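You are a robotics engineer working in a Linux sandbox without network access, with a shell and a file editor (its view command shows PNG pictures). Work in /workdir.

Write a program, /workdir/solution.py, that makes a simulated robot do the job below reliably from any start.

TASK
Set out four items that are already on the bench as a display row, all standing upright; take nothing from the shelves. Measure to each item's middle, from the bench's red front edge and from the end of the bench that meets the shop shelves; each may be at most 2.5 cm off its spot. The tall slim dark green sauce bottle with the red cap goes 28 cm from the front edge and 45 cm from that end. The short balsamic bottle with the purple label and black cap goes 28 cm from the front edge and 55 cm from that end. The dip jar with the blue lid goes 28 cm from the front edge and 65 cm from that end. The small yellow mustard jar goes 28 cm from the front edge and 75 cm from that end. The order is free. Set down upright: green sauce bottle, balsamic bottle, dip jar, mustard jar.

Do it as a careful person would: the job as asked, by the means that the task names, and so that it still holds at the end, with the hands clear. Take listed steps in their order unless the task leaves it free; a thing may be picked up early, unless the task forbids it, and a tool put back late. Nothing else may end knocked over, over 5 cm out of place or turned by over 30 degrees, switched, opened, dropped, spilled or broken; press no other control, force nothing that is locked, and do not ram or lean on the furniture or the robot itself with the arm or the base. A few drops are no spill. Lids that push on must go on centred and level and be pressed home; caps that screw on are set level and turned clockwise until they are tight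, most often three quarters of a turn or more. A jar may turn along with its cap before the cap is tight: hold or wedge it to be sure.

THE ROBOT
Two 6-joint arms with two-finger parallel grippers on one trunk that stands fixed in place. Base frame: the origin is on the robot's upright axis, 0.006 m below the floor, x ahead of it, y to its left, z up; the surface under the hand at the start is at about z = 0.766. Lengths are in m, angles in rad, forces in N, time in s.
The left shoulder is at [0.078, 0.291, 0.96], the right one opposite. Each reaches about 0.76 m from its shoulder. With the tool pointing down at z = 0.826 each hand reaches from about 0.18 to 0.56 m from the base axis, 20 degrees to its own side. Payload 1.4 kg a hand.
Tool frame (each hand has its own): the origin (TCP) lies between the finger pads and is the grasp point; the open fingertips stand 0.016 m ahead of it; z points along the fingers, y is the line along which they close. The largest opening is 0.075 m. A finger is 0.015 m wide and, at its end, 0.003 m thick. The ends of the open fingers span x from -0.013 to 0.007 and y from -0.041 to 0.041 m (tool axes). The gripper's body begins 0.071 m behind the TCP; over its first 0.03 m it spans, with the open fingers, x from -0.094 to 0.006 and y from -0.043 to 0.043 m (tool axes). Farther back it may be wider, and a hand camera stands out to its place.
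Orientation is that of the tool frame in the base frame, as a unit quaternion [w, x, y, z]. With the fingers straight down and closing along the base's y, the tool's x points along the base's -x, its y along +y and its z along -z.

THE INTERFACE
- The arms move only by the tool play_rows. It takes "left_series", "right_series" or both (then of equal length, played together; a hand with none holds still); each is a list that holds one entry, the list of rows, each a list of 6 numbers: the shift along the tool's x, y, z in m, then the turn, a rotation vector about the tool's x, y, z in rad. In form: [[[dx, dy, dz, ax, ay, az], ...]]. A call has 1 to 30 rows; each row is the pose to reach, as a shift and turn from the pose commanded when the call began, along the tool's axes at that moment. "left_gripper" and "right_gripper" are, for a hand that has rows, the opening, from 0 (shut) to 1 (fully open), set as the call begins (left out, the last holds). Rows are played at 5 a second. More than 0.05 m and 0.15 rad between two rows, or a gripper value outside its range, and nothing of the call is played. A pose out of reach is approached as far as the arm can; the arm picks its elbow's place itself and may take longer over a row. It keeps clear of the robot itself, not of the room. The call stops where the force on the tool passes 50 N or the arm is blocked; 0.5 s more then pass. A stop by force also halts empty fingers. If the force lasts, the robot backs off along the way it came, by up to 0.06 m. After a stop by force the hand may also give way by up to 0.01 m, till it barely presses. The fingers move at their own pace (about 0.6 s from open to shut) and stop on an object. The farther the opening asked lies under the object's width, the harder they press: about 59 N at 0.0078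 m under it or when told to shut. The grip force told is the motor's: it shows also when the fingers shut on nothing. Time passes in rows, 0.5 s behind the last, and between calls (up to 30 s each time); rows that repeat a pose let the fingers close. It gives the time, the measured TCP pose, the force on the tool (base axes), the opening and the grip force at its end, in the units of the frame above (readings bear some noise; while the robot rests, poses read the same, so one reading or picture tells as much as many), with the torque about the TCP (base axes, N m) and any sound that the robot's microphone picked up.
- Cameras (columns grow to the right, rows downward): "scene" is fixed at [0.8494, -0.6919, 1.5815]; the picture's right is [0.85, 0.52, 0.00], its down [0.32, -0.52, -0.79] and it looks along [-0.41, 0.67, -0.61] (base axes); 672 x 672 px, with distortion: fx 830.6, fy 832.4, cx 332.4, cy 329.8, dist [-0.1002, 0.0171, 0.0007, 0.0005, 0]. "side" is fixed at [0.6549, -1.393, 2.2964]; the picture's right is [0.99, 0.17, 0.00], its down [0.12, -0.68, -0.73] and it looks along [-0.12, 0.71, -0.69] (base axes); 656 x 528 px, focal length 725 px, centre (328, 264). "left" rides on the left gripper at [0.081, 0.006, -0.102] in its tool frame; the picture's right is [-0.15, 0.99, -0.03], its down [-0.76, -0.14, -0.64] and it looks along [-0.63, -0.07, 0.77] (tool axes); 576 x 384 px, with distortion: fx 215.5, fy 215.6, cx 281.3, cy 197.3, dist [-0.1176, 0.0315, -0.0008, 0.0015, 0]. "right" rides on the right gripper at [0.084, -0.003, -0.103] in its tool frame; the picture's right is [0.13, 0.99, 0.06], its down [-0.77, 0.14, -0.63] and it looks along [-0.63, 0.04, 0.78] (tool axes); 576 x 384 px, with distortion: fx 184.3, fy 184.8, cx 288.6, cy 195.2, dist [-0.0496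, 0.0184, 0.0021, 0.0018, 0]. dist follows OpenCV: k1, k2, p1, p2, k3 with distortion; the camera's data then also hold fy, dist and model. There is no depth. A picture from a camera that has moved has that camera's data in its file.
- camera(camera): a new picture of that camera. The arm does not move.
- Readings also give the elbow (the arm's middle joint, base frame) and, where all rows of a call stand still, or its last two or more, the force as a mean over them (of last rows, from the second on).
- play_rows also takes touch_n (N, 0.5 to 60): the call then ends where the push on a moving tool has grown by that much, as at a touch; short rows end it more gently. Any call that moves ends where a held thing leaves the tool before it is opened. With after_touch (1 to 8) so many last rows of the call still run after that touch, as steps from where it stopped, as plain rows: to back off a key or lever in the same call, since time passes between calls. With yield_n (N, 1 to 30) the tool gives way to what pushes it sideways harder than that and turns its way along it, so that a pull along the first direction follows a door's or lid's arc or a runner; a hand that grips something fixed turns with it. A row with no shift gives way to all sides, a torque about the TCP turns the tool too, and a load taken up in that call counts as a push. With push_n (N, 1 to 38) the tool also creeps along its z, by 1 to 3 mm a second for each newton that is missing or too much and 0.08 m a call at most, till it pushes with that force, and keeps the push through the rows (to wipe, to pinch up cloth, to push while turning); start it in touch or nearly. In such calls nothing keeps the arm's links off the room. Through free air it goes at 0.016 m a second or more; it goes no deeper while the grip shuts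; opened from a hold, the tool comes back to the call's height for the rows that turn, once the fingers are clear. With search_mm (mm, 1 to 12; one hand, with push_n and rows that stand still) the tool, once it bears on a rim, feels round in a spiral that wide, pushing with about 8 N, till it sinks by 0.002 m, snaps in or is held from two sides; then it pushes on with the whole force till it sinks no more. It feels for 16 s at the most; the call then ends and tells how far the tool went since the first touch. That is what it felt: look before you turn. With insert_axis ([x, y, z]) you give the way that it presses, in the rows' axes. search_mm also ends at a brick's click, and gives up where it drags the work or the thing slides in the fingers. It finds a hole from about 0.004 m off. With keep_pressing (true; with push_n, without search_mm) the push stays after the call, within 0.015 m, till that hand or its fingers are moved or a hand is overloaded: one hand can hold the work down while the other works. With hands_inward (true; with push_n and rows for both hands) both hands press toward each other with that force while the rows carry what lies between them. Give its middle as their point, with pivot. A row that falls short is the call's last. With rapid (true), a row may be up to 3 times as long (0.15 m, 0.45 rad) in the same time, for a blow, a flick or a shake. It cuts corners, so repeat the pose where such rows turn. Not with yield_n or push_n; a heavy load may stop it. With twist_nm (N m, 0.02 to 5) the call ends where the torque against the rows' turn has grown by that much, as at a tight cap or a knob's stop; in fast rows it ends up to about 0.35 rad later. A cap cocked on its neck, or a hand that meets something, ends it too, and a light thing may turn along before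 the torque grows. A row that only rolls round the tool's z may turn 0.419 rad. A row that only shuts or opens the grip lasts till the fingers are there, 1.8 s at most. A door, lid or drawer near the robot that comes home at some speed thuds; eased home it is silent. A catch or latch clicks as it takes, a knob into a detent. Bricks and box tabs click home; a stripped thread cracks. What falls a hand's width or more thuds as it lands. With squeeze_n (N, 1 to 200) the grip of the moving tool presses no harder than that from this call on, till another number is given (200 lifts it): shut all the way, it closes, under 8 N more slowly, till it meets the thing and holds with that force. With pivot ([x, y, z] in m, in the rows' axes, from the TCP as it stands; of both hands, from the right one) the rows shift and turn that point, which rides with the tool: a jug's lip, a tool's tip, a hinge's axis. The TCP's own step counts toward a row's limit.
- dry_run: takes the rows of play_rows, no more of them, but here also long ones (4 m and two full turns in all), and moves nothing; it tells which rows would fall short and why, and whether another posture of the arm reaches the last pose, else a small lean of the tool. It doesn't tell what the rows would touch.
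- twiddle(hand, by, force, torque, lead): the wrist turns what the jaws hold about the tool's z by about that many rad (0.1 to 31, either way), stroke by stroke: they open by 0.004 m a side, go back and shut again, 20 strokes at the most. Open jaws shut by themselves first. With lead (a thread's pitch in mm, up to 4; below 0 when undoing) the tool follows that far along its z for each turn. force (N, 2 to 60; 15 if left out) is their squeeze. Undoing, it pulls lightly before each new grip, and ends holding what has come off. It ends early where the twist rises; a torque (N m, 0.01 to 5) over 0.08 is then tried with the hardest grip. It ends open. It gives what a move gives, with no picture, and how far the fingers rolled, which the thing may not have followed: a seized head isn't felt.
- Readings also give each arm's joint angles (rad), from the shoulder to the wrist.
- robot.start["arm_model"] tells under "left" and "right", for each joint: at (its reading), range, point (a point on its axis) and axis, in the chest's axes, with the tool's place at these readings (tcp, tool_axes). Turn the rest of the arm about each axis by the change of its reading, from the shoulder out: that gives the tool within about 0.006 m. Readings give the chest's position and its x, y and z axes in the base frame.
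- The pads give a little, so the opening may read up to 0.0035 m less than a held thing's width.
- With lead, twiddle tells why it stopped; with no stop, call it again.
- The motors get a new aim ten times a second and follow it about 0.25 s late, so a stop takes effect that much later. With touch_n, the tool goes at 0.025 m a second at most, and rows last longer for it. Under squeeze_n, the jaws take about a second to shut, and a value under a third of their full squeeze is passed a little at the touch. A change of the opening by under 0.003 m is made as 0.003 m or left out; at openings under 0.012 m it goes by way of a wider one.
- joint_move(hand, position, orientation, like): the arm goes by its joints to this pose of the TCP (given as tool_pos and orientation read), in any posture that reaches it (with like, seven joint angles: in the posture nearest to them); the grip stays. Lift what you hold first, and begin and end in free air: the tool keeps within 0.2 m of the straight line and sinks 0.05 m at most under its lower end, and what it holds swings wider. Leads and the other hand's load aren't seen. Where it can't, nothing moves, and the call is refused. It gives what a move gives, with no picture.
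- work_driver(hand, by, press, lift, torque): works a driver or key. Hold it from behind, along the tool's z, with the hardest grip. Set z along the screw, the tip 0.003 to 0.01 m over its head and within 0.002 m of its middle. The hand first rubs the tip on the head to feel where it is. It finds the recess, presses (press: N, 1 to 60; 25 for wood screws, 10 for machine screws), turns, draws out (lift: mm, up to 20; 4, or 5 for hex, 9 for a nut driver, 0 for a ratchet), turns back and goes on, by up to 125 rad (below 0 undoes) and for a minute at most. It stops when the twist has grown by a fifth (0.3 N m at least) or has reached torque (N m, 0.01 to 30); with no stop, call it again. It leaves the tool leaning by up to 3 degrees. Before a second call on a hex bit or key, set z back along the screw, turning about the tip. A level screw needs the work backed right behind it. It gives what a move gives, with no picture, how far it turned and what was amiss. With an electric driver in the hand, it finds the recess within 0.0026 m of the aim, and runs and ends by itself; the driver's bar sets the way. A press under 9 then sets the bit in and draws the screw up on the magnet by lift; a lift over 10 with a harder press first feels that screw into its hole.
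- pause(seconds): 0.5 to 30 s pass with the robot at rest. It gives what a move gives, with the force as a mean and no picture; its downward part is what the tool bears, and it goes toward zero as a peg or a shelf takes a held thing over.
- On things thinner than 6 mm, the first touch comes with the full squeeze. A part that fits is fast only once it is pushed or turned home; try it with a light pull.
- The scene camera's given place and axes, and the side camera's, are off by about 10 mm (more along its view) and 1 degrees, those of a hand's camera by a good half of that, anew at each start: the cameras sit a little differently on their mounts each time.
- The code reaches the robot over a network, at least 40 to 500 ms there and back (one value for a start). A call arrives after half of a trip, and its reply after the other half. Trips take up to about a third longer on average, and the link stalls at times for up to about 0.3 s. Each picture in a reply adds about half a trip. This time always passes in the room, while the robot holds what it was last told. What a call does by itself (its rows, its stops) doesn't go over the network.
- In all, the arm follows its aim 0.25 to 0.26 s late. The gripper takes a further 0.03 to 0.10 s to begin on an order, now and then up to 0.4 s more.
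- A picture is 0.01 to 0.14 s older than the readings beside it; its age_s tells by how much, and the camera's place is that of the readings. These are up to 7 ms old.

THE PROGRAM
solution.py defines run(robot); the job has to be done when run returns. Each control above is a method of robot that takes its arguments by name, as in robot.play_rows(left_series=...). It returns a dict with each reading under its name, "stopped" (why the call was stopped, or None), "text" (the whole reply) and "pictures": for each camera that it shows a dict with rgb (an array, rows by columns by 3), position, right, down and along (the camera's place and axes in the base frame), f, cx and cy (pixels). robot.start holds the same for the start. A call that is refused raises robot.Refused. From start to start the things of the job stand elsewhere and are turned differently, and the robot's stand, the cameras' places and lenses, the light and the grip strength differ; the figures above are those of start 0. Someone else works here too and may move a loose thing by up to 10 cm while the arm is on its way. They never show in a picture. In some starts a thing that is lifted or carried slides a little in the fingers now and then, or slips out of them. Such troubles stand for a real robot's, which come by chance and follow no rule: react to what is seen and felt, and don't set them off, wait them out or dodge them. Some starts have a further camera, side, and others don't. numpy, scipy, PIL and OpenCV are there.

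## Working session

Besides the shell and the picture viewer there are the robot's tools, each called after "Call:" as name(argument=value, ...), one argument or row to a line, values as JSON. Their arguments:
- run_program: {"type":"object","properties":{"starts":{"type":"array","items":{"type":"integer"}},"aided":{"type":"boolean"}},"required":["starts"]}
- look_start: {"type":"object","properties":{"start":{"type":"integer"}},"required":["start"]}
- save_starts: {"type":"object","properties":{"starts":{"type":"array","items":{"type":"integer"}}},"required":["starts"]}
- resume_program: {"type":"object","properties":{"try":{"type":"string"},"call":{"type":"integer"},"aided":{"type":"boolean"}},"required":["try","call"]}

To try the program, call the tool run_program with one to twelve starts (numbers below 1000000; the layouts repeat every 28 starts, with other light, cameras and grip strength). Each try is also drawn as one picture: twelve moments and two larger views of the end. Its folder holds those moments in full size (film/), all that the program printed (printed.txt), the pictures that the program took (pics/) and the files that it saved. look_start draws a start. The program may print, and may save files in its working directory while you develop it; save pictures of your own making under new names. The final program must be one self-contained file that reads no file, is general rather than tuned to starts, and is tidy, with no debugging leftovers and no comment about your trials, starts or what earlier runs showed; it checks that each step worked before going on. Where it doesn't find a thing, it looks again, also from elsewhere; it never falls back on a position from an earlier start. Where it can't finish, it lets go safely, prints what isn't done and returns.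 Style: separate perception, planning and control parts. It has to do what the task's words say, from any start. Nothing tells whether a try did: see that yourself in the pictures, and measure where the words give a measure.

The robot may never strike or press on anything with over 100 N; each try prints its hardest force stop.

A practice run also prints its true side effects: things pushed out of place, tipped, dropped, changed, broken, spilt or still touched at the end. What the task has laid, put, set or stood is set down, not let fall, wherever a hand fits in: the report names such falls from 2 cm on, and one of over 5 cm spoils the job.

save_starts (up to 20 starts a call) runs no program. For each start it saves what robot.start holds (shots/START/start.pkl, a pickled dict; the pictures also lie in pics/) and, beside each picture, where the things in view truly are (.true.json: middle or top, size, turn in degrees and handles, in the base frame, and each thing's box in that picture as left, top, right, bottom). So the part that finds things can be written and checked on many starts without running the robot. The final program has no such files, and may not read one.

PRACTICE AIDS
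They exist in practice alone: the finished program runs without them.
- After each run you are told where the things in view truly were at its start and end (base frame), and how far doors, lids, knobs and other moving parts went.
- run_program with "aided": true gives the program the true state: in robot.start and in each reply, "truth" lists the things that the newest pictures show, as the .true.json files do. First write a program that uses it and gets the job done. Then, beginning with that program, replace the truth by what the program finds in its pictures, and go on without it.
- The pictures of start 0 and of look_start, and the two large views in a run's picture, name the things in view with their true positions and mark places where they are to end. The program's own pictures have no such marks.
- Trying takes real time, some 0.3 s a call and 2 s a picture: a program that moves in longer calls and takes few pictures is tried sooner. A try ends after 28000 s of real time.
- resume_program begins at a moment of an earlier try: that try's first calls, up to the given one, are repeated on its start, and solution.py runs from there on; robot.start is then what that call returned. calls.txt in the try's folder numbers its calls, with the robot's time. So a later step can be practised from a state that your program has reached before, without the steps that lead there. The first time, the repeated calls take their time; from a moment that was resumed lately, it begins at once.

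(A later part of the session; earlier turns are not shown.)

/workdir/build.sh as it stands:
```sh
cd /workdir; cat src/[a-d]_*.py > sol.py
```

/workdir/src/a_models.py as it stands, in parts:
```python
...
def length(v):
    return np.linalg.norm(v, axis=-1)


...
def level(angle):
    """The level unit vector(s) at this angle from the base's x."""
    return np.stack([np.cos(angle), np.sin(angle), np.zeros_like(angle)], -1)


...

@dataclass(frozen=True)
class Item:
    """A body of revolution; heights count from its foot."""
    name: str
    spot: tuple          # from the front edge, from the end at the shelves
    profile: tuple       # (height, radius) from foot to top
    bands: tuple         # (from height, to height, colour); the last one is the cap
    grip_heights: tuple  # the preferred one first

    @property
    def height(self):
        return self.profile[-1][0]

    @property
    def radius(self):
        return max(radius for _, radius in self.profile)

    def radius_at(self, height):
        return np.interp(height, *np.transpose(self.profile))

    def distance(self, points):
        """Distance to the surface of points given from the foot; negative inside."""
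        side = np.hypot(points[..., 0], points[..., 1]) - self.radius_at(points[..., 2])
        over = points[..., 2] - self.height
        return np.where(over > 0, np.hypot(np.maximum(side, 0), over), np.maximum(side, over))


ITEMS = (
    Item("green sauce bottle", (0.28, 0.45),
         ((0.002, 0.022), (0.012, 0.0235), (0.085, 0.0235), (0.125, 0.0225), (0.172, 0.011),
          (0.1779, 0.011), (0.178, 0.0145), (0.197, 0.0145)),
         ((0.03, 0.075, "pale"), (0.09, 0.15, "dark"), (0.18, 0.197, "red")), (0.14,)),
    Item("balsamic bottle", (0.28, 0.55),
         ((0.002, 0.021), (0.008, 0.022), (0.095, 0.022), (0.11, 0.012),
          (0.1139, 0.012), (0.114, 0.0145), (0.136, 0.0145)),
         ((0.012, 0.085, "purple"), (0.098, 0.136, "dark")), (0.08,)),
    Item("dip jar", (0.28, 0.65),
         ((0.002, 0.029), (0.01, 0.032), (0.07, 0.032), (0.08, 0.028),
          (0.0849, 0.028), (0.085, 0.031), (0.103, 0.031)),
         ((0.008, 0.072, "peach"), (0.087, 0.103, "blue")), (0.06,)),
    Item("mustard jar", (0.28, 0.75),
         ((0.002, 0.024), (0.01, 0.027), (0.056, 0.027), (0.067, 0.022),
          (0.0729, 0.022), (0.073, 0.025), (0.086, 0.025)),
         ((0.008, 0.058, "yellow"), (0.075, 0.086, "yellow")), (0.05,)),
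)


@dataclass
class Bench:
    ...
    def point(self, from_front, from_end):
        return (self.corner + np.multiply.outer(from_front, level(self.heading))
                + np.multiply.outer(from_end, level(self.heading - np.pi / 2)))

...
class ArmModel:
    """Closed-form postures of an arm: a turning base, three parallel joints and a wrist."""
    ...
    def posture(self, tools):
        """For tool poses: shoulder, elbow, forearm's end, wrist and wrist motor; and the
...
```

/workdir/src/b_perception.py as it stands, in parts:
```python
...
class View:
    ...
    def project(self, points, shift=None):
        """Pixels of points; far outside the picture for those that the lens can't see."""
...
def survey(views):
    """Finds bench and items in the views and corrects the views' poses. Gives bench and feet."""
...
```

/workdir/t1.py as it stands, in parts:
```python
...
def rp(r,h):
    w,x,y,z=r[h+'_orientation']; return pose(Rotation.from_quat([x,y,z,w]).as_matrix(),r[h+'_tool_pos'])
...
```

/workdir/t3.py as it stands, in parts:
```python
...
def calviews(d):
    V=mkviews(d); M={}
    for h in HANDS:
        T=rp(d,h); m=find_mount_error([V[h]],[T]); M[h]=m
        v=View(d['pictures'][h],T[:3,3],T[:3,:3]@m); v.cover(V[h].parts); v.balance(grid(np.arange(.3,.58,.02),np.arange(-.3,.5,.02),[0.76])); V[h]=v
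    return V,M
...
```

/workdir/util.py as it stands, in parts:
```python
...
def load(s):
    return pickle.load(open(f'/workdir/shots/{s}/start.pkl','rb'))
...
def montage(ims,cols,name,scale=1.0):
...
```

View /workdir/pics/a.png

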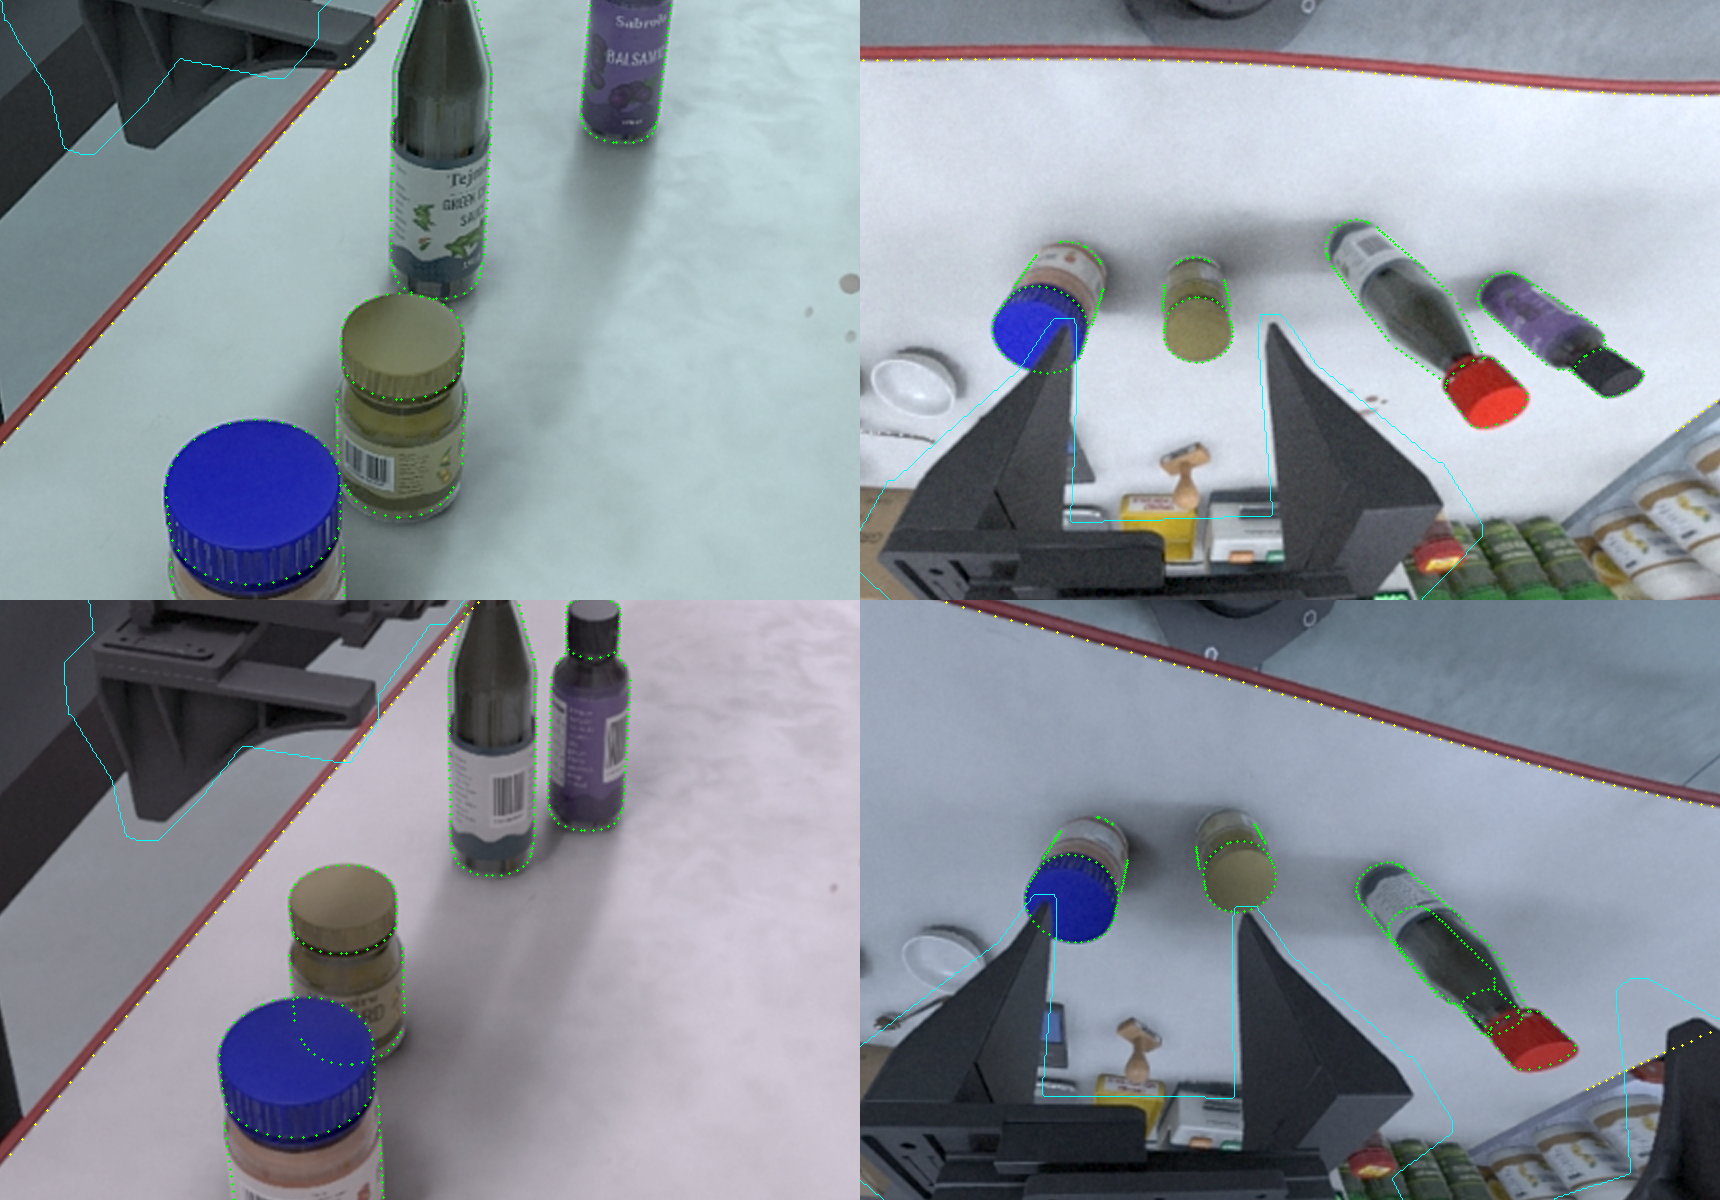

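```bash
cd /workdir; python3 - <<'E'
a=open('src/a_models.py').read()
i=a.index('ITEMS = ('); j=a.index('@dataclass\nclass Bench')
a=a[:i]+'''ITEMS = (
    Item("green sauce bottle", (0.28, 0.45),
         ((0.004, 0.021), (0.013, 0.0234), (0.095, 0.0232), (0.125, 0.0212), (0.168, 0.0115),
          (0.1764, 0.0115), (0.1765, 0.0143), (0.197, 0.0143)),
         ((0.03, 0.075, "pale"), (0.09, 0.15, "dark"), (0.18, 0.197, "red")), (0.1, 0.116)),
    Item("balsamic bottle", (0.28, 0.55),
         ((0.005, 0.0208), (0.011, 0.0214), (0.092, 0.0212), (0.106, 0.0135),
          (0.1139, 0.013), (0.114, 0.014), (0.136, 0.014)),
         ((0.012, 0.085, "purple"), (0.098, 0.136, "dark")), (0.07, 0.084)),
    Item("dip jar", (0.28, 0.65),
         ((0.005, 0.0292), (0.012, 0.0314), (0.07, 0.0318), (0.08, 0.029),
          (0.0829, 0.029), (0.083, 0.0308), (0.103, 0.0308)),
         ((0.008, 0.072, "peach"), (0.087, 0.103, "blue")), (0.055, 0.066)),
    Item("mustard jar", (0.28, 0.75),
         ((0.007, 0.0248), (0.013, 0.0257), (0.056, 0.0268), (0.067, 0.023),
          (0.0739, 0.023), (0.074, 0.0249), (0.086, 0.0249)),
         ((0.008, 0.058, "yellow"), (0.075, 0.086, "yellow")), (0.044, 0.05)),
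)


'''+a[j:]
a=a.replace('grip_heights: tuple  # the preferred one first','grip_heights: tuple  # lowest and highest, on the straight part of the body')
open('src/a_models.py','w').write(a)
E
sh build.sh; python3 t4.py | grep -v '^[0-3] '
```

```text
goal err, item-in-bench err: mean [ 0.737  0.009 -2.638 -0.445 -0.299] sd [1.834 3.514 1.483 0.463 2.002] max [5.149 7.576 5.612 1.412 4.652]
   rim 0.004 933 [-2.388 -2.664]
   rim 0.1765 770 [-0.057 -0.945]
   rim 0.197 708 [-0.499  0.857]
   rim 0.005 1020 [0.019 0.807]
   rim 0.114 746 [-0.06  -0.072]
   rim 0.136 694 [-0.302  0.499]
   rim 0.005 1099 [1.427 5.03 ]
   rim 0.083 1742 [-0.177 -1.377]
   rim 0.103 1690 [-0.264  0.318]
   rim 0.007 1207 [1.553 2.507]
   rim 0.074 1447 [0.216 0.542]
   rim 0.086 1425 [-0.149  0.291]
```

Call:
look_start(
  start=14,
)

```text
t: 0.0
left_tool_pos: [0.2985, 0.2581, 0.9731]
left_orientation: [0.001, 0.0, 1.0, -0.001]
left_force: [-0.4, 0.8, 0.0]
left_moment: [0.01, 0.02, 0.02]
left_gripper_width: 0.0752
left_finger_force: 0.0
left_joint angles: [0.147, 0.049, 0.0, 1.803, 1.288, 1.569, 0.147]
left_elbow: [0.093, 0.2949, 1.2238]
right_tool_pos: [0.2708, -0.0397, 0.9733]
right_orientation: [0.003, -0.001, 1.0, 0.0]
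right_force: [-0.4, -0.3, -0.3]
right_moment: [0.02, 0.04, 0.01]
right_gripper_width: 0.0752
right_finger_force: 0.1
right_joint angles: [0.799, 0.353, 0.0, 1.433, 1.351, 1.576, 0.796]
right_elbow: [0.138, -0.2199, 1.2079]
chest position: [0.0002, -0.0001, 0.9601]
chest axes: [[1.0, -0.0002, 0.0], [0.0002, 1.0, 0.0], [0.0, 0.0, 1.0]]
pictures: runs/004_start14/pics/000_scene.png, runs/004_start14/pics/000_right.png, runs/004_start14/pics/000_left.png, runs/004_start14/pics/000_side.png
```

View /workdir/runs/004_start14/pics/000_side.png

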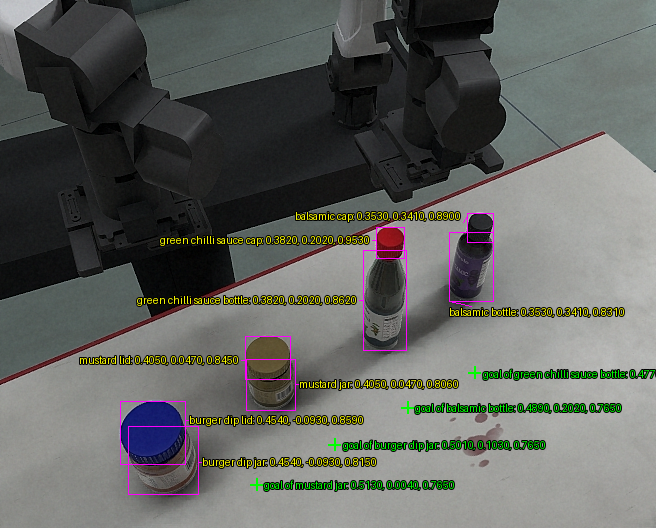

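```bash
cd /workdir; python3 - <<'E'
from t3 import *
# robot plate corners from the side views of starts 5, 9 (clicked by eye in earlier montage) via overlay
ims=[]
for s in (5,9):
    d=load(s); V,M=calviews(d); b,f=survey(list(V.values())); v=V['side']
    im=((v.rgb/255.)**0.5*255).astype(np.uint8).copy()
    for z,c in ((0.85,(0,255,0)),):
        P=np.array([[.13,-.4,z],[.13,.4,z],[-.1,.4,z],[-.1,-.4,z]])
        cv2.polylines(im,[np.rint(v.project(P)).astype(np.int32)],True,c,1)
        for y in (.3,-.3): cv2.polylines(im,[np.rint(v.project(level(np.arange(0,6.3,.2))*.04+[.06,y,z])).astype(np.int32)],True,c,1)
    for h in HANDS:
        for p in ArmModel(d,h).posture(rp(d,h))[0]: cv2.circle(im,tuple(np.rint(v.project(p)).astype(int)),int(.045*v.focal[0]/length(p-v.eye)),(255,255,0),1)
    ims.append(im)
montage(ims,2,'pics/a.png')
d=load(14); V,M=calviews(d); b,f=survey(list(V.values())); print([b.point(*i.spot) for i in ITEMS], list(f.values()))
E
```

```text
[array([0.486, 0.308, 0.762]), array([0.497, 0.208, 0.762]), array([0.509, 0.109, 0.762]), array([0.52 , 0.01 , 0.762])] [array([0.382, 0.205, 0.762]), array([0.353, 0.344, 0.762]), array([ 0.454, -0.091,  0.762]), array([0.404, 0.05 , 0.762])]
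```

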